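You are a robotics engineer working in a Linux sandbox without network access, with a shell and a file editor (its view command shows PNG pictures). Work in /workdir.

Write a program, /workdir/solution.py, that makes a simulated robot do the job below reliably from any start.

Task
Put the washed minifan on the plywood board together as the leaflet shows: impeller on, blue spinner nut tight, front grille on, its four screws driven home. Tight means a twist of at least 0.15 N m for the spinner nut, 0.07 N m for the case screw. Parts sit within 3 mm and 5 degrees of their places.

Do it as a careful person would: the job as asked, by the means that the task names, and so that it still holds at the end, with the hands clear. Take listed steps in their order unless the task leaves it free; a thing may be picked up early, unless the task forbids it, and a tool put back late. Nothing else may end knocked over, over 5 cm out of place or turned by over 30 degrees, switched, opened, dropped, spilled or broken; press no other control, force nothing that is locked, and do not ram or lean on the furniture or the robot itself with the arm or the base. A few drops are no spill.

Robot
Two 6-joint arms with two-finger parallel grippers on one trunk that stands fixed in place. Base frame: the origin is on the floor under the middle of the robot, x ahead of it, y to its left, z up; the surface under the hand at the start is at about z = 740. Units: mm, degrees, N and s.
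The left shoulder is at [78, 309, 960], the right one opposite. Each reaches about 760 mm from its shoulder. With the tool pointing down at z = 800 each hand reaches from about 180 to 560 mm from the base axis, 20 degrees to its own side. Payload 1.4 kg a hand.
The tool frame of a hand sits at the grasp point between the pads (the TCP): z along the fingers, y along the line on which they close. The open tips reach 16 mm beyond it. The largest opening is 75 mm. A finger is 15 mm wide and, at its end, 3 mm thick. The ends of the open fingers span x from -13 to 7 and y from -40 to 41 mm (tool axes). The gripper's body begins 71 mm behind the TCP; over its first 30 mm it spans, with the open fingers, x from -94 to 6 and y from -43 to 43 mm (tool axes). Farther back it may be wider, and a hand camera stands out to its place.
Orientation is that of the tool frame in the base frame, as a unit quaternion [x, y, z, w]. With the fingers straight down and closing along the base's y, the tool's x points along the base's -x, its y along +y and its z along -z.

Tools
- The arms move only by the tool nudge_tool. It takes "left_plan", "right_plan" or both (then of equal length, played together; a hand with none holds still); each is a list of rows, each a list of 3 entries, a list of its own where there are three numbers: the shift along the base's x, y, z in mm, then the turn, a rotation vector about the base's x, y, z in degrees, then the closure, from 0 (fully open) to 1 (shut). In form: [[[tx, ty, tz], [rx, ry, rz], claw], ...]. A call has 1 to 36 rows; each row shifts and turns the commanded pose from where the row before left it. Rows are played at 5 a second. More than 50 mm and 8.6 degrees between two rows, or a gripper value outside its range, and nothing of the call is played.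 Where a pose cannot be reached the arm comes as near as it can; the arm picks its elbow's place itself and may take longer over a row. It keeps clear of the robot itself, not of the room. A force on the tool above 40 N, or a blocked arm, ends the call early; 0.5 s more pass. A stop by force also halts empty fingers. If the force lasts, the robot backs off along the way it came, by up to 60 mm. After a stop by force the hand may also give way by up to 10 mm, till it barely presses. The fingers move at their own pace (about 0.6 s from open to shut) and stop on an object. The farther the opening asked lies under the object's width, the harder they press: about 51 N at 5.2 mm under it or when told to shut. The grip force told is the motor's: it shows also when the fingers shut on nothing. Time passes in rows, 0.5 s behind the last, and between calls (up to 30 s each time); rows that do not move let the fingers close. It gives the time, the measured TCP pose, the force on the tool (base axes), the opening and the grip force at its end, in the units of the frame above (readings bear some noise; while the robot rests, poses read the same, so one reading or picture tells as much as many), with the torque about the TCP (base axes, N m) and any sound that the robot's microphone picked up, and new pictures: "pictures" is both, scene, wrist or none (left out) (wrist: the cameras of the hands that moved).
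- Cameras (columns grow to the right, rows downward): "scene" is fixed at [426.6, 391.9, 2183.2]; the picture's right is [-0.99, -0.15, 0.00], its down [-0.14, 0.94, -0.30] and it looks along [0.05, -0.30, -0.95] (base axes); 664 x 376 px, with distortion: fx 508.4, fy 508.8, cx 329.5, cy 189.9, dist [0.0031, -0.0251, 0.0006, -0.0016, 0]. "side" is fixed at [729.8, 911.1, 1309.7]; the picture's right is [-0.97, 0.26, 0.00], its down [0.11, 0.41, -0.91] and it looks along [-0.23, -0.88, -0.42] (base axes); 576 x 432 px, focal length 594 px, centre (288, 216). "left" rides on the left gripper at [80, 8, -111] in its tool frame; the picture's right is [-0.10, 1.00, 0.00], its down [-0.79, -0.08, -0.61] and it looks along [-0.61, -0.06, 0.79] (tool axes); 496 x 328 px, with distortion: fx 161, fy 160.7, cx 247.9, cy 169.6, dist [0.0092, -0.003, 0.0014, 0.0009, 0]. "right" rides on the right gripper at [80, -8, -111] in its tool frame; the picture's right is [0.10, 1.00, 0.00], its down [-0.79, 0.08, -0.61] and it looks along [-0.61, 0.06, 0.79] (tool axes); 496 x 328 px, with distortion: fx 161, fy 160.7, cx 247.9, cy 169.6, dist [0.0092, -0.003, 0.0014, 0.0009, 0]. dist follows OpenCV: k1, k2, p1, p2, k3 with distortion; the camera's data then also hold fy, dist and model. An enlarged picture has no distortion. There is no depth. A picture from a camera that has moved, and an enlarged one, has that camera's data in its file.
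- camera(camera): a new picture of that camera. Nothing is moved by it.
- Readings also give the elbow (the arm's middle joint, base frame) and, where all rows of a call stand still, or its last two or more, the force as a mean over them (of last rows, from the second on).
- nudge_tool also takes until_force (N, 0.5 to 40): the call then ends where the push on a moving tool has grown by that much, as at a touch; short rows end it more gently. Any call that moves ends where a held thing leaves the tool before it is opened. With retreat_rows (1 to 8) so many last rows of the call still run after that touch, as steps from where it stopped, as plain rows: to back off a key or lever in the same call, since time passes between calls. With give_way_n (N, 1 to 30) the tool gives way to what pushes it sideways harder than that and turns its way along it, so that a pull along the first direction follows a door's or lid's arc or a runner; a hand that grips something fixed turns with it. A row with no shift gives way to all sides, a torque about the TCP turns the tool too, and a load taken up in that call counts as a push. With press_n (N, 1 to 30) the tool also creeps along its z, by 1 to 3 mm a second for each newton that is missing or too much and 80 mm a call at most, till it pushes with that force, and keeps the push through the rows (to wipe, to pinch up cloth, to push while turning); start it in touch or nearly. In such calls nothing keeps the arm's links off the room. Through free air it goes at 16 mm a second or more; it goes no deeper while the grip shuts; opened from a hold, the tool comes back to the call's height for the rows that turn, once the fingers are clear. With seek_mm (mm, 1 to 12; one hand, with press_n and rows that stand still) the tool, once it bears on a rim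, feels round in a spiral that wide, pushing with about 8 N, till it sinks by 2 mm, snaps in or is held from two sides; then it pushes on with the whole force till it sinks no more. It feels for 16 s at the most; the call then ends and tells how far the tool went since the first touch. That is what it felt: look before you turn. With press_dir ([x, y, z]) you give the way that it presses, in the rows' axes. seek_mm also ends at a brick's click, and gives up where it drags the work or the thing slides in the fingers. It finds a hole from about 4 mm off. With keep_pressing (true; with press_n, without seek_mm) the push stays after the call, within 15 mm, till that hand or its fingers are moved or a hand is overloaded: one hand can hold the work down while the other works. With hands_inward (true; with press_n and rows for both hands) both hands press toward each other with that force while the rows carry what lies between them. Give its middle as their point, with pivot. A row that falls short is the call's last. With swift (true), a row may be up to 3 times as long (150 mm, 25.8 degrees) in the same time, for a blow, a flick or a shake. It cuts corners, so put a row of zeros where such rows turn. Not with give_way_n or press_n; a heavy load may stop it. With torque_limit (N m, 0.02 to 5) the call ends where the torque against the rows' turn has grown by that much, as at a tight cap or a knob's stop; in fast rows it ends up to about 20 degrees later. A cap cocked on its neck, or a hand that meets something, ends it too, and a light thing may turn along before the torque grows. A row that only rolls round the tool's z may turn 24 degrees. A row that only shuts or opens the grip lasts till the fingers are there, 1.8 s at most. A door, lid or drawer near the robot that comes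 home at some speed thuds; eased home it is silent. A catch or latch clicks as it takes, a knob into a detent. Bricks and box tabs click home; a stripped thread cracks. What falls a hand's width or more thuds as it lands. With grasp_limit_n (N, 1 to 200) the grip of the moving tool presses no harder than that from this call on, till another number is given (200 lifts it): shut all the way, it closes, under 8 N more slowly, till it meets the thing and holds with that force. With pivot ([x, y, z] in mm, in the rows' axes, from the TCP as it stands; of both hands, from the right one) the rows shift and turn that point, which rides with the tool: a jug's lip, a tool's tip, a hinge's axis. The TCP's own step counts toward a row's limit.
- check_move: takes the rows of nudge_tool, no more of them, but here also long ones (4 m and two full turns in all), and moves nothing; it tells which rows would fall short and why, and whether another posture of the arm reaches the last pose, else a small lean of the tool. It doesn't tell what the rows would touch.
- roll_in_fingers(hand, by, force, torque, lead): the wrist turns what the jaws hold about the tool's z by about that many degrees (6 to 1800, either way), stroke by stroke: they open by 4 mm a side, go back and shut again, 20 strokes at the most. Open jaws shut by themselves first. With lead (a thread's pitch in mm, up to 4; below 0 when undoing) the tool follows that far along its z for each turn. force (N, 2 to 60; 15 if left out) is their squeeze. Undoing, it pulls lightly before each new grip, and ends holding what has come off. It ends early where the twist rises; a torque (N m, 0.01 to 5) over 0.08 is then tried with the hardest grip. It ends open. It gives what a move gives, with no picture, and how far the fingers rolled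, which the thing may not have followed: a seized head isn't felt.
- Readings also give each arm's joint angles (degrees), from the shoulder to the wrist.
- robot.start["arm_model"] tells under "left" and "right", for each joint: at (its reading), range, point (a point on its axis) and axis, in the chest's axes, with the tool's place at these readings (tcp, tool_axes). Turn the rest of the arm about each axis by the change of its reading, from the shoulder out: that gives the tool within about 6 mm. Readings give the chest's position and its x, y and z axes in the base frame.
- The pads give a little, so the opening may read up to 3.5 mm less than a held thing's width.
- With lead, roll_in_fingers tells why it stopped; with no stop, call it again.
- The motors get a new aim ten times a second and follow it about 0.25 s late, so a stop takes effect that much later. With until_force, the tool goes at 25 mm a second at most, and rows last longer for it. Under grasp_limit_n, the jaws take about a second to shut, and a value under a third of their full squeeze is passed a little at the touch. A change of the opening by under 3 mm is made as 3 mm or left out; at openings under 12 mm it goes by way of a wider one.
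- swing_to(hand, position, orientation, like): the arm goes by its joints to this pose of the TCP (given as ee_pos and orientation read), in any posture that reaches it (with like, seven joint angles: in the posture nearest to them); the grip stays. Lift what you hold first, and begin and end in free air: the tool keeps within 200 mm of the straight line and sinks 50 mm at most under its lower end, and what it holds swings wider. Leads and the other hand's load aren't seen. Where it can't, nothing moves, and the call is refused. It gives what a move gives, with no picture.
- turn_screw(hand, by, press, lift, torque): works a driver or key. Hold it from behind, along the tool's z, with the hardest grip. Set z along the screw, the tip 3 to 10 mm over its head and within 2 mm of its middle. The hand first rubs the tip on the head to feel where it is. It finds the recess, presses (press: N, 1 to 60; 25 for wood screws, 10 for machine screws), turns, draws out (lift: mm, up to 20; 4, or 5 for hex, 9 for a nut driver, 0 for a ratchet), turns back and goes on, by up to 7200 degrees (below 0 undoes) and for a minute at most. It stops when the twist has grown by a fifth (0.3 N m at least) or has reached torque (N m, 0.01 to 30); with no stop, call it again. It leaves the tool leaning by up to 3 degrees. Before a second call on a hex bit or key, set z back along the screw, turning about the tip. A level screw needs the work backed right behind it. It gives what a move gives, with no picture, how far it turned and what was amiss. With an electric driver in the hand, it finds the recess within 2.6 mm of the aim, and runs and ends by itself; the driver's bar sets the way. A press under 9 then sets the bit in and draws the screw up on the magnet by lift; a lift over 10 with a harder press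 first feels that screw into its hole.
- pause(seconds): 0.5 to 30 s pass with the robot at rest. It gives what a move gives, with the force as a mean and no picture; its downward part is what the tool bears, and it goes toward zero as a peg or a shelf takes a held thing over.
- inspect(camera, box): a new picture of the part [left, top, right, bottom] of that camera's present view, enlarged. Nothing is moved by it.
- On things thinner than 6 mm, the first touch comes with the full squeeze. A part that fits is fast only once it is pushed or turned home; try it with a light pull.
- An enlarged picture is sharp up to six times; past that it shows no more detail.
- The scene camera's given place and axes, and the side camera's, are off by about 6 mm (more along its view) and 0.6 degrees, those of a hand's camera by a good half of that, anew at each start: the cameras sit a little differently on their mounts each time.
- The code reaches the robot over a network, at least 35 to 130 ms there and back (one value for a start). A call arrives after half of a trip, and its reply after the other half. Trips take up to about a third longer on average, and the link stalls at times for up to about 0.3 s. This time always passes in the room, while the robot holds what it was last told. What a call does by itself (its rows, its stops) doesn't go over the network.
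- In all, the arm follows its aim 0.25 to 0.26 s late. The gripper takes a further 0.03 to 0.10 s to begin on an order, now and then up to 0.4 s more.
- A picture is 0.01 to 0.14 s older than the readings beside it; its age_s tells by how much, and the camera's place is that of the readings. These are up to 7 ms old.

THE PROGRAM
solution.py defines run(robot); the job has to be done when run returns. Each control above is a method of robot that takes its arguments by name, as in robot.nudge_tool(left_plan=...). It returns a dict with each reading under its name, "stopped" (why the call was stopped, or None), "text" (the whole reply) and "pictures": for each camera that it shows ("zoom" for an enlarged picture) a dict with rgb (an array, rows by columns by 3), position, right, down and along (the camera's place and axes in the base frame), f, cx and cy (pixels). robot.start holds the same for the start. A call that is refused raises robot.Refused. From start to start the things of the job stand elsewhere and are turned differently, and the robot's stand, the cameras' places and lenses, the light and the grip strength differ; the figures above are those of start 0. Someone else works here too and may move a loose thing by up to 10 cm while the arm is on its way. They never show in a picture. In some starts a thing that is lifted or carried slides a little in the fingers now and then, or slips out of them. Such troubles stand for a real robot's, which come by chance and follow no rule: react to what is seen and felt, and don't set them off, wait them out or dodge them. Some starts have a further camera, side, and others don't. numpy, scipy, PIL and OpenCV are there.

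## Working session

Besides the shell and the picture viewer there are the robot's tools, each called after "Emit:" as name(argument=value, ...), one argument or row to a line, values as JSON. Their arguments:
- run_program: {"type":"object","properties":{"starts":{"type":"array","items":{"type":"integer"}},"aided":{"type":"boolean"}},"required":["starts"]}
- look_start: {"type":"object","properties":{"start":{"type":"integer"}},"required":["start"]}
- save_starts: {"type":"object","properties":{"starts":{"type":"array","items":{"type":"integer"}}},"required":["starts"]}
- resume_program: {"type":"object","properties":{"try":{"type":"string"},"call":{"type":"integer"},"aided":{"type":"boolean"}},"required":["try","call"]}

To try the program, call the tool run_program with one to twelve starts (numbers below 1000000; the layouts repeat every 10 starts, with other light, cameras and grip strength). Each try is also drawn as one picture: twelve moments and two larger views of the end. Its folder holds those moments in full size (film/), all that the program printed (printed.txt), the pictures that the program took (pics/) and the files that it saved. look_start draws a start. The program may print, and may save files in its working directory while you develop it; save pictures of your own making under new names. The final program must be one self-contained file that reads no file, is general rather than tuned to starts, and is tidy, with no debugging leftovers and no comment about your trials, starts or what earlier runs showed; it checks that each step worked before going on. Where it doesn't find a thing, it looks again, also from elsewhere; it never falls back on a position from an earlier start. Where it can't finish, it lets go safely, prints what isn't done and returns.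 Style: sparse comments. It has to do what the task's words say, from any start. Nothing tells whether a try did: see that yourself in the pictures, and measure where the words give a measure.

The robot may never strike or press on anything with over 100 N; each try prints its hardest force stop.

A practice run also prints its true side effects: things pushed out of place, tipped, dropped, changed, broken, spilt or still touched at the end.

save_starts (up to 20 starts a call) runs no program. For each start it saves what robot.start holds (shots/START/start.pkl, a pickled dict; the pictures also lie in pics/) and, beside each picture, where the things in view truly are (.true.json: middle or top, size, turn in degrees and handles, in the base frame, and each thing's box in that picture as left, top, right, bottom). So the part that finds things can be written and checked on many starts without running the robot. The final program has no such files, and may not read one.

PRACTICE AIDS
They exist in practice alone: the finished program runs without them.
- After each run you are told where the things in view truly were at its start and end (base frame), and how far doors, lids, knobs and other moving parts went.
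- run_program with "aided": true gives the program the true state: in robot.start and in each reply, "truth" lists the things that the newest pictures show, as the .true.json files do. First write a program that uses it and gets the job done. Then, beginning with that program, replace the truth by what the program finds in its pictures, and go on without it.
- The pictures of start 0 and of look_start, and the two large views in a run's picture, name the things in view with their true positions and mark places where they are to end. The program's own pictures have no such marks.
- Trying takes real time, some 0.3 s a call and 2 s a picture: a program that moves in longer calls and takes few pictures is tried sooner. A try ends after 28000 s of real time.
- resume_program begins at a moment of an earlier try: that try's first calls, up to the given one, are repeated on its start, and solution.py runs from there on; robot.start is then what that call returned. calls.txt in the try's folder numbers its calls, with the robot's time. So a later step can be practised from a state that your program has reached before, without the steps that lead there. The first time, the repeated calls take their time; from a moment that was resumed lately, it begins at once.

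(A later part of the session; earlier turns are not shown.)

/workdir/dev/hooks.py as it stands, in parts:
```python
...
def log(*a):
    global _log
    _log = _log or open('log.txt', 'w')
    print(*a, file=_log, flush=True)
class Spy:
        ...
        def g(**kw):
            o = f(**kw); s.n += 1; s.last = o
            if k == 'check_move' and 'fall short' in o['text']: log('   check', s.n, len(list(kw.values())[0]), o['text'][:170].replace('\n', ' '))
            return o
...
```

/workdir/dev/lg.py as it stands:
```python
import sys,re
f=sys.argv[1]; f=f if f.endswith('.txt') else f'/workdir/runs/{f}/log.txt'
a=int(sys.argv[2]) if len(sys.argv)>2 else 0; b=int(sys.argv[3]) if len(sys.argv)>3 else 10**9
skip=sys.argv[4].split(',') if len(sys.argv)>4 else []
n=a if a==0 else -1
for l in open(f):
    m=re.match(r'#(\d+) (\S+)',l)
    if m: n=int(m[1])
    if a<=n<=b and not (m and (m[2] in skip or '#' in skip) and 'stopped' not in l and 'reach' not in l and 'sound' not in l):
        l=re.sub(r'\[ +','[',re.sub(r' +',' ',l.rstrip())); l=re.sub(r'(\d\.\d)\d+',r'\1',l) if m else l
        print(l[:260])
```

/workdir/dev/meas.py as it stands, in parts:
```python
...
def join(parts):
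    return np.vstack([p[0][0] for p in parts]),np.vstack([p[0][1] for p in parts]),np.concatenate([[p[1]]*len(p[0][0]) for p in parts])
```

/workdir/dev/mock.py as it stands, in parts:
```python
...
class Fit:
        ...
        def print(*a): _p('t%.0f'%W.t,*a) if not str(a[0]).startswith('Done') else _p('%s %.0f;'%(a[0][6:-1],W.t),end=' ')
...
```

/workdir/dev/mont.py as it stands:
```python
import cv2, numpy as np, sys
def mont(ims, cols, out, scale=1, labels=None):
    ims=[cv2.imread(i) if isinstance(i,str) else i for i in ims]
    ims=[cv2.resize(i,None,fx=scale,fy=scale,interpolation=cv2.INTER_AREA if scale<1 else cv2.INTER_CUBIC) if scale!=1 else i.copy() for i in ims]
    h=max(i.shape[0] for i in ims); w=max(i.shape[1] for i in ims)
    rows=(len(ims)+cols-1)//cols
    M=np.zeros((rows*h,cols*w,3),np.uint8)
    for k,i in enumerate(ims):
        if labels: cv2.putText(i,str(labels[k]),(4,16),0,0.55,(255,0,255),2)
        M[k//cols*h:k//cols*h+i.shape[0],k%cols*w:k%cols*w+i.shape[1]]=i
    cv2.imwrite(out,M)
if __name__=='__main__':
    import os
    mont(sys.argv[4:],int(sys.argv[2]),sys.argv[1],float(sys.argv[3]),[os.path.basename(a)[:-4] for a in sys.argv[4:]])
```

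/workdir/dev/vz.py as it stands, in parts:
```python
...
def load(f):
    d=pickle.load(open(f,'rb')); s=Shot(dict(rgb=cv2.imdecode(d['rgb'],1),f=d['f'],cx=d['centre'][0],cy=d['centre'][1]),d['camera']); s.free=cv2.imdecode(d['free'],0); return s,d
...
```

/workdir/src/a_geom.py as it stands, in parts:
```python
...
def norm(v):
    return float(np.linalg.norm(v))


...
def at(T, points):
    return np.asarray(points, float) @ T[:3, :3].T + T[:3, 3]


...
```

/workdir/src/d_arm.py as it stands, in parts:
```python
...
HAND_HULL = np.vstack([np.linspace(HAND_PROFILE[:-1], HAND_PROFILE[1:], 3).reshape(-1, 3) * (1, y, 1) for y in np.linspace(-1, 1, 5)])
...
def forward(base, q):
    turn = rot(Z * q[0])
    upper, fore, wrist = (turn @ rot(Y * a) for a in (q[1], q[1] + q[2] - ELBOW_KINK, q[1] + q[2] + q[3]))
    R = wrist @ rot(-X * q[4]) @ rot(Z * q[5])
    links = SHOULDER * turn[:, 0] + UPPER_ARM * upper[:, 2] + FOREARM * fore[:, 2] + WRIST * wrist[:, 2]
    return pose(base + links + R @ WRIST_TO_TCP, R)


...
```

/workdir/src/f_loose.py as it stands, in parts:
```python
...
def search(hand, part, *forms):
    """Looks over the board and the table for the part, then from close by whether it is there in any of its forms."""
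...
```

```bash
cd /workdir; python3 dev/lg.py 037_start28 497 528 | cut -c1-220
```

```text
#499 travel t604.5 r at [280.5 -41.0 87.9] err [-0.8 0.8 -0.5] [-0.0 -0.0 0.2] F [1.1 0.2 0.6] M [0.0, 0.0, 0.0] gap 74.5 0.0
 f189_screwdriver score 0.38 n 140 off [-3.87 -7.98 -7.34 -2.7 0.45 0.12] 0.1s
 f190_screwdriver score 0.76 n 138 off [2.64 -1.39 3.17 -0.31 -0.52 0.01] 0.2s
>> search t604 screwdriver [332.94 -271.23 763.26] on board [274.68 26.72 -77.11] 138.4483738923756 [('cross scr', [([333.0, -273.0, 769.0], -41.0, 0)])]
#502 travel t611.7 r at [275.3 -29.6 -37.4] err [-0.6 -0.3 -0.9] [-0.1 -0.0 -0.1] F [0.7 0.4 0.5] M [0.0, -0.0, -0.0] gap 57.5 0.1
 f191_screwdriver score 0.79 n 116 off [4.09 -1.65 1.11 -0.67 -0.19 0.02] 0.1s
#504 take t613.8 r at [275.1 -26.6 -69.6] err [2.7 -2.6 5.3] [-1.2 -0.9 0.0] F [-6.5 4.5 14.2] M [0.1, 0.0, 0.0] gap 57.5 0.1
#505 settle t614.6 r at [275.7 -28.0 -68.4] err [1.3 -2.2 1.2 ] [-0.5 -0.5 -0.1] F [-0.7 1.6 -0.9] M [-0.0, -0.0, -0.0] gap 57.5 0.0
 f192_screwdriver score 0.76 n 110 off [-0.07 0.96 -0.11 0.11 -0.18 -0.01] 0.1s
#507 take t616.2 r at [276.0 -28.1 -67.9] err [1.0 -2.3 1.7 ] [-0.3 -0.3 -0.2] F [-1. 1.3 1.9] M [-0.0, -0.0, 0.0] gap 32.8 53.7
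#508 take t617.9 r at [276.3 -27.9 -44.3] err [-0.0 -0.4 -1.4] [0.3 0.1 0.0] F [0.1 1.1 -1.8] M [0.0, 0.0, 0.0] gap 32.8 54.1
>> take t618 screwdriver True 32.8 [138.6 -0.19 72.57]
#509 travel t623.1 r at [84.8 -69.3 189.8 ] err [0.3 -2.5 1.3] [-1.1 0.3 -0.2] F [0.7 0.7 0.8] M [-0.0, -0.0, 0.0] gap 32.8 53.8
#511 travel t628.0 l at [39.1 -217.9 249.5] err [-0.2 0.7 1.0] [0.0 -0.0 0.2] F [-0.5 -1.9 0.7] M [-0.0, 0.0, -0.0] gap 75.0 0.0
 f193_grille score 0.85 n 374 off [-1.26 0.23 -0.46 -0.05 -0.1 0.37] 0.1s
 f194_driver_tip score 0.70 n 84 off [-5.61 0.39 -0.8 -0.1 0.11 0. ] 0.2s
 f195_head_on_ear score 0.83 n 80 off [0.18 -0.32 -1.17 0.01 -0.01 0. ] 0.1s
>> sight_tip (array([0.18, -0.32, -1.17]), array([4.76, 3.05, 0.48])) [([387.0, -58.0, 846.0], -158.0, 0)]
#515 travel t632.6 l at [-147.2 -186.9 262.2] err [0.4 2.2 -0.6] [0.3 0.1 0.2] F [-0.9 -0.2 -0.4] M [0.0, -0.0, 0.0] gap 75.0 0.2
 f196_grille score 0.84 n 374 off [1.05 -0.05 -1.48 -0.16 0.01 0.03] 0.1s
 f197_driver_tip score 0.85 n 63 off [-3.24 0.72 1.2 0.05 0.44 0. ] 0.1s
 f198_head_on_ear score 0.72 n 80 off [0.38 -0.13 -0.32 -0.03 -0.01 0. ] 0.1s
>> sight_tip (array([0.37, -0.12, -0.32]), array([2.72, 1.26, 1.58])) [([387.0, -58.0, 846.0], -158.0, 0)]
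>> correct 5.73 [8.79 6.8 18.77] [141.4 -0.51 67.59] [-0.91 -0. -0.41]
>> aim t623 [76.1 -76.1] top 13.87 spot 14.30 [8.79 6.8 18.77] tilt 1.2 [141.4 -0.51 67.59] [([387.0, -58.0, 846.0], -158.0, 0)]
#518 travel t636.7 l at [-250.4 -465.2 169.7 ] err [0.9 -1.6 -0.0] [-0.2 -0.3 -0.1] F [-0.9 -0.5 -0.7] M [0.0, -0.0, -0.0] gap 75.0 0.1
#519 travel t638.0 l at [-250.6 -466.0 169.7 ] err [0.5 -0.9 -0.0] [0.1 -0.1 -0.2] F [0.7 1. 0.2] M [-0.0, 0.0, -0.0] gap 75.0 0.0
#520 travel t643.1 r at [274.3 -33.0 -50.7] err [-1.8 4.1 -1.6] [0.5 1.3 -0.0] F [1. -0.7 1. ] M [0.0, 0.0, -0.0] gap 32.7 53.6
 f199_screwdriver score 0.61 n 82 off [3.67 -0.49 0.2 -0.2 -0.8 -0.02] 0.1s
>> in_hand screwdriver True [139.71 -1.01 70.85] [-0.9 0. -0.43]
#522 settle t644.1 r at [276.7 -28.5 -59.9] err [-0.2 -0.4 0.5] [0.1 0.2 -0. ] F [-0.8 0.6 0.9] M [0.0, 0.0, 0.0] gap 32.7 53.5
#523 lay t645.9 r at [277.1 -26.7 -68.2] err [0. 0. 0.] [0. 0. 0.] F [-2.4 2.2 3.6] M [0.0, 0.0, 0.0] gap 32.7 52.8 stopped in row 6 (right hand): the force on the tool passed its limit at 46 N (the readings are from aft
#524 release t646.7 r at [277.2 -26.8 -68.4] err [-0.1 -0. 0.7] [0.0 -0.1 -0.1] F [-4.9 3.5 9.6] M [0.1, 0.0, 0.0] gap 32.7 53.0 stops so far: 1, the hardest at 46 N
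#525 release t647.6 r at [280.9 -25.4 -68.1] err [-1.5 -3.6 1.2] [-1.2 -0.1 -0.4] F [-3.5 -0.6 6.4] M [0.1, -0.0, 0.0] gap 57.6 0.1 stops so far: 1, the hardest at 46 N
#526 release t649.6 r at [282.0 -24.9 -24.5] err [-0.2 -1.3 -1.4] [-0.0 0.2 -0.1] F [-0.7 -0.5 0.3] M [-0.0, 0.0, -0.0] gap 57.8 0.1 stops so far: 1, the hardest at 46 N
>> lay t650 screwdriver
#528 travel t655.6 r at [237.6 -49.6 170.1] err [1.3 0.4 -0.2] [-0.2 -0.1 0.1] F [-1.7 0.6 -1.3] M [0.0, -0.0, 0.0] gap 74.7 0.0 stops so far: 1, the hardest at 46 N
```

```bash
cd /workdir; cat dev/mock.py; cat > dev/t82.py <<'E'
exec(open('dev/vz.py').read())
for r in sorted(glob.glob('runs/03[3-7]_*')):
    best=[]
    for f in glob.glob(r+'/f*.pkl'):
        m=pickle.load(open(f,'rb'))['meta']
        if m is None: continue
        out=[]
        for T in (m['hand'],forward(m['base'],m['joints'])):
            p=at(T,HAND_HULL); d=np.hypot(np.maximum(p[:,0]-125,0),np.maximum(p[:,2]-893,0)); out+=[round(d.min()),np.round(p[d.argmin()])]
        best.append((out[0],os.path.basename(f)[:-4],str(out[1:])))
    print(r[5:],sorted(best)[:1])
E
python3 dev/t82.py
```

```text
import sys,glob,pickle,json,time,traceback
for f in sorted(glob.glob('/workdir/src/*.py')): exec(compile(open(f).read(),f,'exec'))
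np.set_printoptions(precision=1,suppress=True,linewidth=170)
class Refused(Exception): pass
class Thing:
    def __init__(s,part,T): s.part,s.T,s.hand,s.on,s.turns=part,T,None,None,0
class World:
    Refused=Refused
    def __init__(w,n,slip=0,catch=0,blind=0,seed=0,verbose=False):
        w.start=pickle.load(open(f'/workdir/shots/{n}/start.pkl','rb')); w.rng=np.random.default_rng(seed); w.slip,w.catch,w.blind,w.v=slip,catch,blind,verbose
        th={}
        for f in glob.glob(f'/workdir/shots/{n}/pics/*.true.json'):
            for t in json.load(open(f))['things']: th[t['name']]=t
        c=th['cross screwdriver']; w.board=pose((*c['centre'][:2],841),rot(Z*(c['yaw']-90)))@shift(-325,11); w.board0=w.board
        loc=lambda name:at(inv(w.board),th[name]['centre'])*(1,1,0)-87*Z
        w.things=[Thing(IMPELLER,pose(loc('fan impeller'))),Thing(NUT,pose(loc('spinner nut'))),Thing(GRILLE,pose(loc('front grille'))@GRILLE.rest),
                  Thing(DRIVER,pose(loc('cross screwdriver')-55*Y)@spin(-90)@DRIVER.rest)]+[Thing(UPRIGHT_SCREW,pose(h+(STANDING-SCREW)*Z)) for h in HOLDERS]
        w.imp,w.nut,w.gr,w.dr=w.things[:4]; w.screws=w.things[4:]; w.dr0=w.board@w.dr.T
        for s in w.screws: s.on='holder'
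        w.T,w.gap,w.base,w.mount,w.held,w.twist={},{},{},{},{},{}
        for s in('left','right'):
            h=Hand(w,s); w.T[s],w.gap[s],w.base[s],w.mount[s],w.held[s],w.twist[s]=h.reading,75,h.base,h.mount,None,0
        w.t=0; w.calls=0; w.pics=0; w.caught=False
    def where(w,t): return w.T[t.hand]@t.T if t.hand else w.board@t.T
    def reply(w,stopped=None,text=''):
        o=dict(stopped=stopped,text=text,time=w.t); w.calls+=1; w.t+=.1
        for s in w.T: o.update({s+'_ee_pos':w.T[s][:3,3].tolist(),s+'_orientation':Rotation.from_matrix(w.T[s][:3,:3]).as_quat().tolist(),s+'_finger_gap':w.gap[s],s+'_ft_force':[0,0,0],s+'_moment':[0,0,w.twist[s]],s+'_grasp_force':0,s+'_joint angles':[0]*7})
        return o
    def short(w,s,T):
        q=inverse(w.base[s],T)
        if norm(offset(forward(w.base[s],q),T))>1.5 or (q<LOWEST-2).any() or (q>HIGHEST+2).any(): return 'limit %s'%q
        p=at(T,HAND_HULL)
        if ((p[:,0]<np.where(p[:,2]<850,165,110))&(abs(p[:,1])<420)&(p[:,2]<1040)).any(): return 'trunk %s'%p[p[:,0].argmin()]
    def check_move(w,**k):
        (name,rows),=k.items(); s=name[:-5]; T=w.T[s]; assert 1<=len(rows)<=36
        if sum(norm(r[0]) for r in rows)>4000 or sum(norm(r[1]) for r in rows)>720: raise Refused('long')
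        for a,b,c in rows:
            T=pose(T[:3,3]+a,rot(b)@T[:3,:3])
            if w.short(s,T): return w.reply(text='fall short')
        return w.reply()
    def say(w,*a):
        if w.v: print('  t%.0f'%w.t,*a)
    def drop(w,s,fell=False):
        t=w.held[s]; w.held[s]=None; w.twist[s]=0
        if t=='peg': return
        T=inv(w.board)@w.where(t); t.hand=None; p=T[:3,3]; yaw=heading(T[:3,0])
        if t in(w.imp,w.nut,w.gr) and norm(p[:2])<4 and not fell:
            t.on='fan'; t.T=shift(z={w.imp:IMPELLER_SEAT,w.nut:max(NUT_START-t.turns,NUT_SEAT),w.gr:0}[t])@spin(yaw)
        elif t in w.screws and not fell and T[2,2]>.95 and np.linalg.norm((HOLES-p)[:,:2],axis=1).min()<3:
            t.on='hole'; t.T=pose(HOLES[np.linalg.norm((HOLES-p)[:,:2],axis=1).argmin()]+(HEAD_LOOSE-SCREW)*Z)
            if w.rng.random()<w.catch/2: t.T=shift(4,1,4)@t.T
        elif t in w.screws and not fell and T[2,2]>.95 and np.linalg.norm((HOLDERS-p)[:,:2],axis=1).min()<3: t.on='holder'; t.T=pose(p*(1,1,0)+(STANDING-70-SCREW)*Z)
        else:
            part=(LYING_SCREW if (w.rng.random()<.7 if fell else T[2,2]<.9) else UPRIGHT_SCREW) if t in w.screws else t.part; t.on=None; m=at(T,part.middle)
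            if fell:
                m=m+w.rng.normal(0,15,3); m[:2]=unit(m[:2])*max(norm(m[:2]),215 if t is w.gr else 135 if t in w.screws else 180)
            if len(part.turns)==2: yaw=w.rng.uniform(0,360) if fell else heading(T[:3,2])
            if not fell and abs(m[2]+87-at(part.rest,part.middle)[2])>6: print('   !! released in the air',part.name,m)
            t.T=pose((m[0],m[1],-87-14*(abs(m[:2])>BOARD_SIZE/2).any()))@spin(yaw)@pose(-at(part.rest,part.middle)*X)@part.rest
        w.say('fell' if fell else 'released',t.part.name,t.on,t.T[:3,3])
    def nudge_tool(w,swift=False,torque_limit=None,grasp_limit_n=None,**k):
        (name,rows),=k.items(); s=name[:-5]; json.dumps(rows,allow_nan=False); assert 1<=len(rows)<=36
        for a,b,c in rows:
            if norm(a)>50*(1+2*swift) or norm(b)>8.6*(1+2*swift) or not 0<=c<=1: traceback.print_stack(limit=5); raise Refused('row %s'%[a,b,c])
        w.t+=.5; tw0=w.twist[s]
        for a,b,c in rows:
            w.t+=.2; old=w.T[s]; cmd=getattr(w,'cmd'+s,old); cmd=pose(cmd[:3,3]+a,rot(b)@cmd[:3,:3]); why=w.short(s,cmd)
            if why:
                print('   !! short',s,why,[f.name for f in traceback.extract_stack()[-7:-2]]); setattr(w,'cmd'+s,old); return w.reply(text='out of reach')
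            setattr(w,'cmd'+s,cmd); w.T[s]=cmd; t=w.held[s]
            o='left' if s=='right' else 'right'; d=np.linalg.norm(at(cmd,np.vstack([HAND_HULL,[0,0,15]]))[:,None]-at(w.T[o],np.vstack([HAND_HULL,[0,0,15]])),axis=2).min()
            if d<50: print('   !! hands near',int(d),[f.name for f in traceback.extract_stack()[-7:-2]])
            if t=='peg': w.board=w.board@drawn((cmd[:3,3]-old[:3,3])@w.board[:3,:3]*(X+Y))
            elif t:
                p=at(inv(w.board),w.where(t)[:3,3]); floor=-1e3; sc=None
                if t is w.dr:
                    for x in w.screws:
                        if norm((x.T[:3,3]-p)[:2])<(8 if getattr(w,'inrec',0) else 3): sc=x; floor=x.T[2,3]+SCREW-1.5
                elif t in w.screws:
                    if np.linalg.norm((HOLES-p)[:,:2],axis=1).min()<8: floor=HEAD_LOOSE-SCREW+8*w.caught
                elif norm(p[:2])<8: floor={w.imp:IMPELLER_SEAT+39*w.caught,w.nut:max(NUT_START-t.turns,NUT_SEAT)+4*w.caught,w.gr:5*w.caught}[t]
                touch=p[2]<floor; w.inrec=touch
                if touch: w.T[s]=shift(z=floor-p[2])@cmd
                if touch and sc: w.T[s]=pose(w.board[:3,:3]@((sc.T[:3,3]-p)*(X+Y)))@w.T[s]
                if p[2]>floor+6: w.caught=w.rng.random()<w.catch and t.on!='fan'
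                x=sc if sc else t if t is w.nut else None; w.twist[s]=0
                if touch and x:
                    x.turns-=b[2]/360; full=5.5 if x is w.nut else 4.3/.7; w.twist[s]=min(max(x.turns-full,0)*360*.01,.5)
                    if sc: sc.T[2,3]=max(HEAD_LOOSE-.7*x.turns,HEAD_HOME)-SCREW
                    if torque_limit and w.twist[s]-tw0>torque_limit: setattr(w,'cmd'+s,w.T[s]); return w.reply('torque')
                if not touch and t.fall is not None and norm(a)>4 and p[2]>-70:
                    t.fall-=1
                    if t.fall<0: w.drop(s,True); w.gap[s]=0; return w.reply('what it held has left the tool')
            want=75*(1-c)
            if t:
                if want>w.gap[s]+1: w.drop(s); w.gap[s]=want
            else:
                if want<w.gap[s]-1:
                    q=at(inv(cmd)@w.board,PEG-6*Z)
                    if norm(q-(0,0,10))<10 and want<17: w.held[s]='peg'; want=17
                    for x in w.things:
                        q=at(inv(cmd)@w.where(x),x.part.grip)
                        if not x.hand and abs(q[1])<5 and norm(q-(0,0,10))<12 and want<x.part.width<w.gap[s]:
                            x.T=inv(cmd)@w.where(x); x.hand=s; w.held[s]=x; want=x.part.width-1.5; w.caught=False
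                            x.fall=w.rng.integers(2,25) if w.rng.random()<w.slip and x.on!='fan' else None
                            if x.on!='fan': w.say('grasped',x.part.name,q)
                w.gap[s]=want
        return w.reply()
    def inspect(w,camera,box):
        P=w.start['pictures'][camera]; C=w.T[camera]@w.mount[camera]; w.pics+=1; w.t+=.25
        assert 0<=box[0]<box[2]<=496 and 0<=box[1]<box[3]<=328,box
        k=496/(box[2]-box[0]); im=np.zeros((int((box[3]-box[1])*k),496,3),np.uint8); im[:]=(190,150,100)
        d=dict(rgb=im,position=C[:3,3],right=C[:3,0],down=C[:3,1],along=C[:3,2],f=P['f']*k,cx=(P['cx']-box[0])*k,cy=(P['cy']-box[1])*k); sh=Shot(d)
        def paint(T,r,z0,z1,col):
            p=at(T,[q+z*Z for q in circle(r) for z in(z0,z1)])
            if sh.local(p)[:,2].min()>10: cv2.fillConvexPoly(im,cv2.convexHull(np.clip(sh.pixel(p),-3e3,3e3).astype(np.int32)),col)
        paint(w.board,90,-50,0,(220,200,30)); paint(w.where(w.gr),105,5,15,(220,200,30)); paint(w.where(w.imp),52,15,25,(220,220,220)); paint(w.where(w.nut),14,0,19,(20,60,200)); paint(w.where(w.dr),16,127,190,(30,30,30))
        for s in w.screws: paint(w.where(s),3.2,0,18,(150,150,150))
        o=w.reply(); o['pictures']=dict(zoom=d); return o
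Hand.pushing=lambda s,T,p,f:pose(f/3)@T
class Fit:
    def __init__(s,shot,model,guess,doubt,tries=4):
        assert doubt.shape==(6,6) and np.isfinite(doubt).all(); w=W
        c={cage:[w.board] if w.gr.on!='fan' else [],holders:[w.board],open_fingers:[guess],grille:[w.where(w.gr)],impeller:[w.where(w.imp)],nut:[w.where(w.nut)],driver_tip:[w.where(w.dr)],screwdriver:[w.where(w.dr)],
           head_on_ear:[w.where(x) for x in w.screws if x.on=='hole'],fallen_screw:[w.where(x) for x in w.screws],screw_over_ear:[w.where(x) for x in w.screws],ear:[w.board@pose(h,rot(Z*heading(h))) for h in HOLES],screw_in_holder:[w.where(x) for x in w.screws if x.on=='holder']}[model]
        s.pose,s.score,s.count,s.information=guess,.2,len(Edges(shot,model,guess).points),np.linalg.inv(spread(.5,.2))
        for T in c:
            a=offset(T,guess)[5]
            if model in(cage,grille): T=T@spin(a-wrap(a,90))
            elif model not in (holders,ear):
                for _ in range(3): T=T@spin(offset(T,guess)[5])
            x=offset(guess,T)
            if x@np.linalg.inv(doubt+spread(.5,.5))@x<20 and w.rng.random()>=w.blind:
                s.pose,s.count=T,len(Edges(shot,model,T).points); s.score=.9 if s.count>8 else 0
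        if s.score<.5 or s.count<30: w.say('fit',model.__name__,s.score,s.count)
if __name__=='__main__':
    kw=eval('dict(%s)'%(sys.argv[2] if len(sys.argv)>2 else ''))
    for n in eval(sys.argv[1]):
        t0=time.time(); print('== start',n); W=World(n%20,**dict(dict(seed=n),**kw)); _p=print
        def print(*a): _p('t%.0f'%W.t,*a) if not str(a[0]).startswith('Done') else _p('%s %.0f;'%(a[0][6:-1],W.t),end=' ')
        try: run(W)
        except Exception: traceback.print_exc()
        print=_p
        print('\n  sim %.0f s, %d calls, %d pics, cpu %.0f'%(W.t,W.calls,W.pics,time.time()-t0),'board',offset(W.board0,W.board),'driver',at(inv(W.dr0)@W.where(W.dr),DRIVER.middle)-DRIVER.middle,[round(float(t.T[2,3]),1) for t in W.things],flush=True)
033_start0 [(20, 'f088_screwdriver', '[array([ 145., -215.,  889.]), 31, array([ 156., -206.,  888.])]')]
033_start1 [(21, 'f067_screw_in_holder', '[array([ 146., -151.,  894.]), 31, array([ 154., -154.,  903.])]')]
033_start10 [(41, 'f074_screw_in_holder', '[array([ 166., -255.,  852.]), 35, array([ 160., -246.,  853.])]')]
033_start13 [(80, 'f039_screw_in_holder', '[array([ 205., -262.,  826.]), 82, array([ 207., -256.,  821.])]')]
033_start2 [(74, 'f034_nut', '[array([199., 142., 844.]), 78, array([203., 145., 842.])]')]
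033_start3 [(82, 'f069_screw_in_holder', '[array([ 207., -259.,  826.]), 83, array([ 208., -254.,  821.])]')]
033_start4 [(17, 'f052_screw_in_holder', '[array([ 142., -138.,  894.]), 42, array([ 165., -153.,  902.])]')]
033_start5 [(44, 'f067_screw_in_holder', '[array([ 169., -189.,  894.]), 37, array([ 162., -182.,  888.])]')]
033_start6 [(59, 'f060_screw_in_holder', '[array([ 184., -245.,  895.]), 66, array([ 191., -237.,  898.])]')]
033_start7 [(71, 'f068_screw_in_holder', '[array([ 196., -262.,  893.]), 77, array([ 202., -263.,  896.])]')]
033_start8 [(28, 'f056_screw_in_holder', '[array([ 153., -141.,  894.]), 33, array([ 158., -148.,  897.])]')]
033_start9 [(102, 'f240_holders', '[array([ 226., -260.,  901.]), 103, array([ 228., -257.,  899.])]')]
034_start0 [(25, 'f086_screw_in_holder', '[array([ 150., -194.,  894.]), 22, array([ 147., -182.,  894.])]')]
034_start1 [(35, 'f051_screw_in_holder', '[array([ 160., -148.,  892.]), 41, array([ 166., -153.,  901.])]')]
034_start10 [(40, 'f043_screw_in_holder', '[array([ 165., -257.,  857.]), 33, array([ 158., -249.,  858.])]')]
034_start13 [(66, 'f037_screw_in_holder', '[array([ 191., -253.,  825.]), 68, array([ 193., -246.,  821.])]')]
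034_start2 [(111, 'f241_grille', '[array([164.,  46., 997.]), 110, array([163.,  50., 996.])]')]
034_start3 [(112, 'f098_screw_in_holder', '[array([ 237., -230.,  884.]), 112, array([ 237., -227.,  880.])]')]
034_start4 [(0, 'f171_screwdriver', '[array([ 124., -127.,  891.]), 8, array([ 133., -134.,  894.])]')]
034_start5 [(146, 'f023_holders', '[array([ 270., -131.,  904.]), 138, array([ 263., -120.,  899.])]')]
034_start6 [(60, 'f072_screw_in_holder', '[array([ 185., -223.,  873.]), 68, array([ 193., -218.,  873.])]')]
034_start7 [(83, 'f110_screw_in_holder', '[array([ 208., -256.,  893.]), 86, array([ 211., -263.,  896.])]')]
034_start8 [(27, 'f081_screw_in_holder', '[array([ 152., -137.,  894.]), 32, array([ 156., -145.,  898.])]')]
034_start9 [(85, 'f173_grille', '[array([175., -93., 962.]), 88, array([184., -93., 959.])]')]
035_start0 []
036_start1 []
037_start20 [(21, 'f168_screwdriver', '[array([ 146., -212.,  890.]), 30, array([ 155., -203.,  888.])]')]
037_start21 [(28, 'f074_screw_in_holder', '[array([ 153., -225.,  883.]), 31, array([ 156., -229.,  887.])]')]
037_start22 [(60, 'f031_nut', '[array([185., 117., 891.]), 62, array([187., 122., 890.])]')]
037_start23 [(70, 'f097_screw_in_holder', '[array([ 195., -243.,  892.]), 72, array([ 197., -237.,  888.])]')]
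037_start24 [(1, 'f139_fallen_screw', '[array([ 126., -211.,  868.]), 17, array([ 142., -224.,  873.])]')]
037_start25 [(40, 'f096_screw_in_holder', '[array([ 165., -241.,  858.]), 37, array([ 162., -230.,  855.])]')]
037_start26 [(23, 'f084_screw_in_holder', '[array([ 148., -248.,  860.]), 26, array([ 151., -243.,  861.])]')]
037_start27 [(55, 'f082_screw_in_holder', '[array([ 180., -260.,  856.]), 57, array([ 182., -267.,  858.])]')]
037_start28 [(25, 'f186_screwdriver', '[array([ 150., -209.,  890.]), 27, array([ 152., -209.,  891.])]')]
037_start29 [(68, 'f120_screw_in_holder', '[array([ 193., -267.,  856.]), 70, array([ 195., -263.,  853.])]')]
037_start30 [(23, 'f237_screwdriver', '[array([ 148., -219.,  891.]), 34, array([ 159., -210.,  889.])]')]
037_start33 [(61, 'f086_screw_in_holder', '[array([ 186., -248.,  855.]), 61, array([ 186., -243.,  852.])]')]
```

```bash
cd /workdir; cat > dev/t83.py <<'E'
import re,glob,numpy as np
from numpy import array
np.set_printoptions(precision=1,suppress=True,linewidth=200)
for f in sorted(glob.glob('runs/03[0-7]_*/log.txt')):
    for l in open(f):
        if l.startswith('>> find_heads t'):
            try: d=eval(l.split(' ',3)[3])
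            except Exception as e: print('err',f); continue
            if f[5:8]!='037' and all(t and t[0][0][2]==846 for p,t in d): continue
            print(f[5:-8],' | '.join('%s %s'%(None if p is None else np.round(p,1), [(int(a[0][2]),a[2]) for a in t]) for p,t in d))
E
python3 dev/t83.py; grep -h ">> set_in\|>> landed" runs/037_*/log.txt | python3 -c "
import sys,re
from numpy import array
import numpy as np
R=[]
for l in sys.stdin:
    m=re.findall(r'\[([-\d. e]+)\]',l); t=re.search(r'array\((\[[^\]]*\])\)',l)
    if not t or 'FAILED' in l: continue
    k=l.split()[1]; p=[float(x) for x in m[1 if k=='set_in' else 0].split()]
    R.append((k,eval(t[1])[2],round(p[2],1)))
for k in ('landed','set_in'):
  for z in sorted({r[1] for r in R if r[0]==k}): print(k,z,sorted(r[2] for r in R if r[:2]==(k,z)))
"
```

```text
033_start4 None [(757, 80)] | [-0.5 -1.2 14.5] [(846, 0)] | [ 0.  -0.9 15.3] [(846, 0)] | [ 1.7 -0.1 16.4] [(846, 0)]
033_start5 [-0.4 -1.8 14.4] [(846, 0)] | [-0.3 -1.6 14.2] [(846, 0)] | [ 0.1 -1.6 15.4] [(846, 0)] | None [(850, 80)]
033_start6 [ 0.6 -1.8 15.3] [] | None [(850, 79)] | [ 0.2 -1.1 15.2] [(846, 0)] | None [(848, 17)]
033_start7 None [(757, 80)] | [-1.3  2.  16.4] [(848, 0)] | [ 0.3 -1.3 14.2] [(846, 0)] | [ 0.4 -0.5 14.6] [(846, 0)]
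034_start0 [ 4.5 -2.3 19.7] [(850, 7)] | [ 0.8 -1.  14.7] [(846, 0)] | None [(847, 14)] | [ 1.9 -1.2 15.4] [(846, 0)]
034_start1 [ 2.3 -1.3 16. ] [(846, 0)] | [ 0.5  0.1 14.6] [(846, 0)] | None [] | [ 0.4  0.2 14.5] [(846, 0)]
034_start2 [ 0.4  0.4 14.1] [] | [ 0.6 -0.  14.2] [(846, 0)] | [ 0.4 -0.  14.4] [(846, 0)] | [ 0.4  0.1 14.2] [(846, 0)]
034_start3 None [(850, 80)] | [ 0.6 -0.8 14.6] [(846, 0)] | [ 0.7 -0.6 15.1] [(846, 0)] | [ 0.9 -0.8 14.9] [(846, 0)]
034_start6 [ 0.7 -1.8 15.5] [] | [ 0.3 -1.7 15.7] [(846, 0)] | [ 0.7 -1.  15.8] [(846, 0)] | [ 1.4 -1.1 15.5] []
034_start7 [ 0.1  0.1 18. ] [(848, 0)] | None [(757, 80)] | None [] | None [(845, 32)]
037_start20 [-0.1 -0.8 14.3] [(846, 0)] | [ 0.1 -0.8 13.7] [(846, 0)] | [ 0.2 -1.2 14.2] [(846, 0)] | [-1.8 -1.5 13.4] [(846, 0)]
037_start20 [-1.2 -1.  14.3] [(846, 0)] | [-0.6 -0.7 14.2] [(846, 0)] | [-0.5 -0.8 14.6] [(846, 0)] | [-1.2 -0.9 14.4] [(846, 0)]
037_start21 [-1.2 -0.9 13.5] [(846, 0)] | [-0.  -1.1 14. ] [(846, 0)] | [ 0.1 -1.4 14.4] [(846, 0)] | [-2.1 -2.  12.9] [(846, 0)]
037_start21 [-0.8 -0.9 14. ] [(846, 0)] | [ 0.2 -0.9 14.5] [(846, 0)] | [ 0.2 -1.  14.4] [(846, 0)] | [-2.5 -2.  12.4] [(846, 0)]
037_start21 [-0.6 -0.7 13.9] [] | [ 0.2 -0.7 14.3] [(846, 0)] | [ 0.2 -0.8 14.4] [(846, 0)] | [ 0.3 -0.5 14.6] [(846, 0)]
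037_start22 [ 0.6 -0.2 14.3] [(846, 0)] | [ 1.  -0.  14.3] [(846, 0)] | [ 1.  -0.4 14.9] [(846, 0)] | [ 1.3 -1.8 16.6] [(846, 0)]
037_start22 [-1.5 -0.6 13.9] [(846, 0)] | [-0.8  0.3 13.1] [(846, 0)] | [-0.6 -0.8 13.6] [(846, 0)] | [-1.8 -0.4 13.4] [(846, 0)]
037_start23 [-0.3 -0.9 14.1] [(846, 0)] | [-0.  -0.2 13.7] [(846, 0)] | [ 0.3 -0.8 14.5] [(846, 0)] | [-0.6 -0.5 13.5] [(846, 0)]
037_start25 [ 2.1 -1.2 15.7] [(846, 0)] | [ 1.5 -1.4 15.7] [(846, 0)] | [ 1.1 -0.6 15.8] [(846, 0)] | [ 1.4 -0.3 15.4] [(846, 0)]
037_start25 [ 0.8 -0.3 14.7] [(846, 0)] | [ 0.7 -0.1 14.7] [(846, 0)] | [ 0.8  0.1 14.9] [(846, 0)] | [ 0.4  0.  14.5] [(846, 0)]
037_start26 [ 0.7 -0.4 15.1] [(846, 0)] | [ 0.3  0.2 14.5] [(846, 0)] | [ 0.   0.4 14.6] [(846, 0)] | [ 0.4  0.2 14.9] [(846, 0)]
037_start27 [-1.3  0.8 13.4] [] | [-0.6  1.3 12.8] [(846, 0)] | [-0.4  0.3 13.3] [(846, 0)] | [-1.2  0.1 13.4] [(846, 0)]
037_start28 [-0.8 -1.3 14. ] [(846, 0)] | [-0.  -1.  13.7] [(846, 0)] | [ 0.1 -1.4 14. ] [(846, 0)] | [-0.4 -2.  14.4] [(846, 0)]
037_start28 [-0.2 -1.1 14.6] [(846, 0)] | [ 0.  -0.9 14.2] [(846, 0)] | [-0.  -1.  14.3] [(846, 0)] | [-0.7 -1.4 14.3] [(846, 0)]
037_start29 [ 0.1 -0.3 14. ] [(846, 0)] | [ 0.5 -0.2 13.9] [(846, 0)] | [ 0.7 -0.7 14.4] [(846, 0)] | [ 0.3 -1.1 14.3] [(846, 0)]
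037_start30 [ 0.3 -0.7 14.5] [(846, 0)] | [ 1.  -0.8 14.2] [(846, 0)] | [ 0.8 -1.1 14.5] [(846, 0)] | [-1.2 -1.6 13.6] [(846, 0)]
037_start30 [-1.2 -0.8 14.3] [(846, 0)] | [-0.7 -1.1 14. ] [(846, 0)] | [-0.8 -1.1 14.2] [(846, 0)] | [-2.  -1.8 13.8] [(846, 0)]
037_start30 [-1.2 -0.5 14. ] [(846, 0)] | [-0.4 -1.  14.1] [(846, 0)] | [-0.6 -1.  14.3] [(846, 0)] | [-2.3 -1.5 13.5] [(846, 0)]
037_start30 [-0.8 -0.7 14.3] [(846, 0)] | [-0.2 -1.2 14.4] [(846, 0)] | [-0.4 -0.9 14.7] [(846, 0)] | [-1.6 -1.3 13.9] [(846, 0)]
037_start33 [-0.2 -0.2 14.5] [(846, 0)] | [ 0.2  0.7 13.5] [(846, 0)] | [ 0.5 -0.3 14.6] [(846, 0)] | [-0.1 -0.4 14.8] [(846, 0)]
landed 5.0 [0.2]
landed 6.0 [0.3, 0.3]
landed 7.0 [0.0, 0.3, 1.0, 1.0, 1.1, 1.3, 1.3, 1.3, 1.7, 1.8]
set_in 5.0 [-1.6, -1.5, -1.5, -1.2, -1.1, -1.1, -1.0, -0.9, -0.9, -0.9, -0.9, -0.8, -0.8, -0.8, -0.8, -0.7, -0.7, -0.7, -0.7, -0.7, -0.7, -0.7, -0.7, -0.6, -0.6, -0.6, -0.6, -0.5, -0.5, -0.5, -0.5, -0.5, -0.5, -0.4, -0.4, -0.4, -0.4, -0.4, -0.4, -0.4, -0.3, -0.2, -0.2, -0.1, -0.0, -0.0, 0.2, 0.3]
set_in 6.0 [-0.5, -0.0, 0.6]
```

```bash
cd /workdir; cat > dev/t84.py <<'E'
import re,glob,numpy as np,pickle
from numpy import array
np.set_printoptions(precision=1,suppress=True,linewidth=200)
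good=[];bad=[]
for f in sorted(glob.glob('runs/03[347]_*/log.txt')):
    fits=[]
    for l in open(f):
        m=re.match(r'\s+(f\d+_head_on_ear) score (\S+) n (\d+) off \[([^\]]*)\]',l)
        if m: fits.append((float(m[2]),int(m[3]),np.array(m[4].split(),float)))
        if l.startswith('>> find_heads t'):
            d=eval(l.split(' ',3)[3])
            if len(fits)%4==0:
              for k,(p,t) in enumerate(d):
                o=[x[:3]+np.radians(18.5)*np.array([x[4],-x[3],0]) for s,n,x in fits[k::4] if s>.52 and n>25]
                if p is None or not t: continue
                (good if t[0][0][2]==846 else bad).append((round(float(np.linalg.norm(np.mean(o,0))),1),f[5:-8],k,str(np.array(o).round(1).tolist()),t[0][0][2],t[0][2]))
        if l.startswith('>> ') : fits=[]
print(len(good),np.percentile([g[0] for g in good],[50,90,99])); [print(g) for g in sorted(good)[-5:]]; [print(g) for g in bad]
E
python3 dev/t84.py
```

```text
136 [1.2 1.7 2. ]
(1.9, '033_start8', 2, '[[1.4, -0.3, -2.3], [-0.4, -2.2, -1.1], [0.3, -1.9, 0.3]]', 846.0, 0)
(1.9, '037_start22', 3, '[[-1.9, -0.3, -0.5]]', 846.0, 0)
(1.9, '037_start30', 3, '[[-1.7, -1.8, -0.0], [-0.6, -1.1, 0.5]]', 846.0, 0)
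(2.0, '033_start2', 2, '[[2.2, -1.6, -2.2], [0.3, -0.4, -0.9], [-1.2, -0.4, -2.1]]', 846.0, 0)
(2.1, '037_start28', 3, '[[-1.4, -1.2, -1.5], [-1.2, -2.4, -0.6], [-0.3, -1.6, 0.3]]', 846.0, 0)
(3.3, '033_start7', 1, '[[-1.2, 2.8, 1.7], [-1.3, 2.9, 1.0], [-1.8, 2.4, 1.3]]', 848.0, 0)
(1.6, '034_start0', 0, '[[1.5, 2.4, 0.7], [-1.2, 0.5, 0.6]]', 850.0, 7)
(2.9, '034_start7', 0, '[[-0.7, 3.0, 2.0], [-1.6, 1.7, 1.7], [-1.6, 0.8, 2.0]]', 848.0, 0)
```

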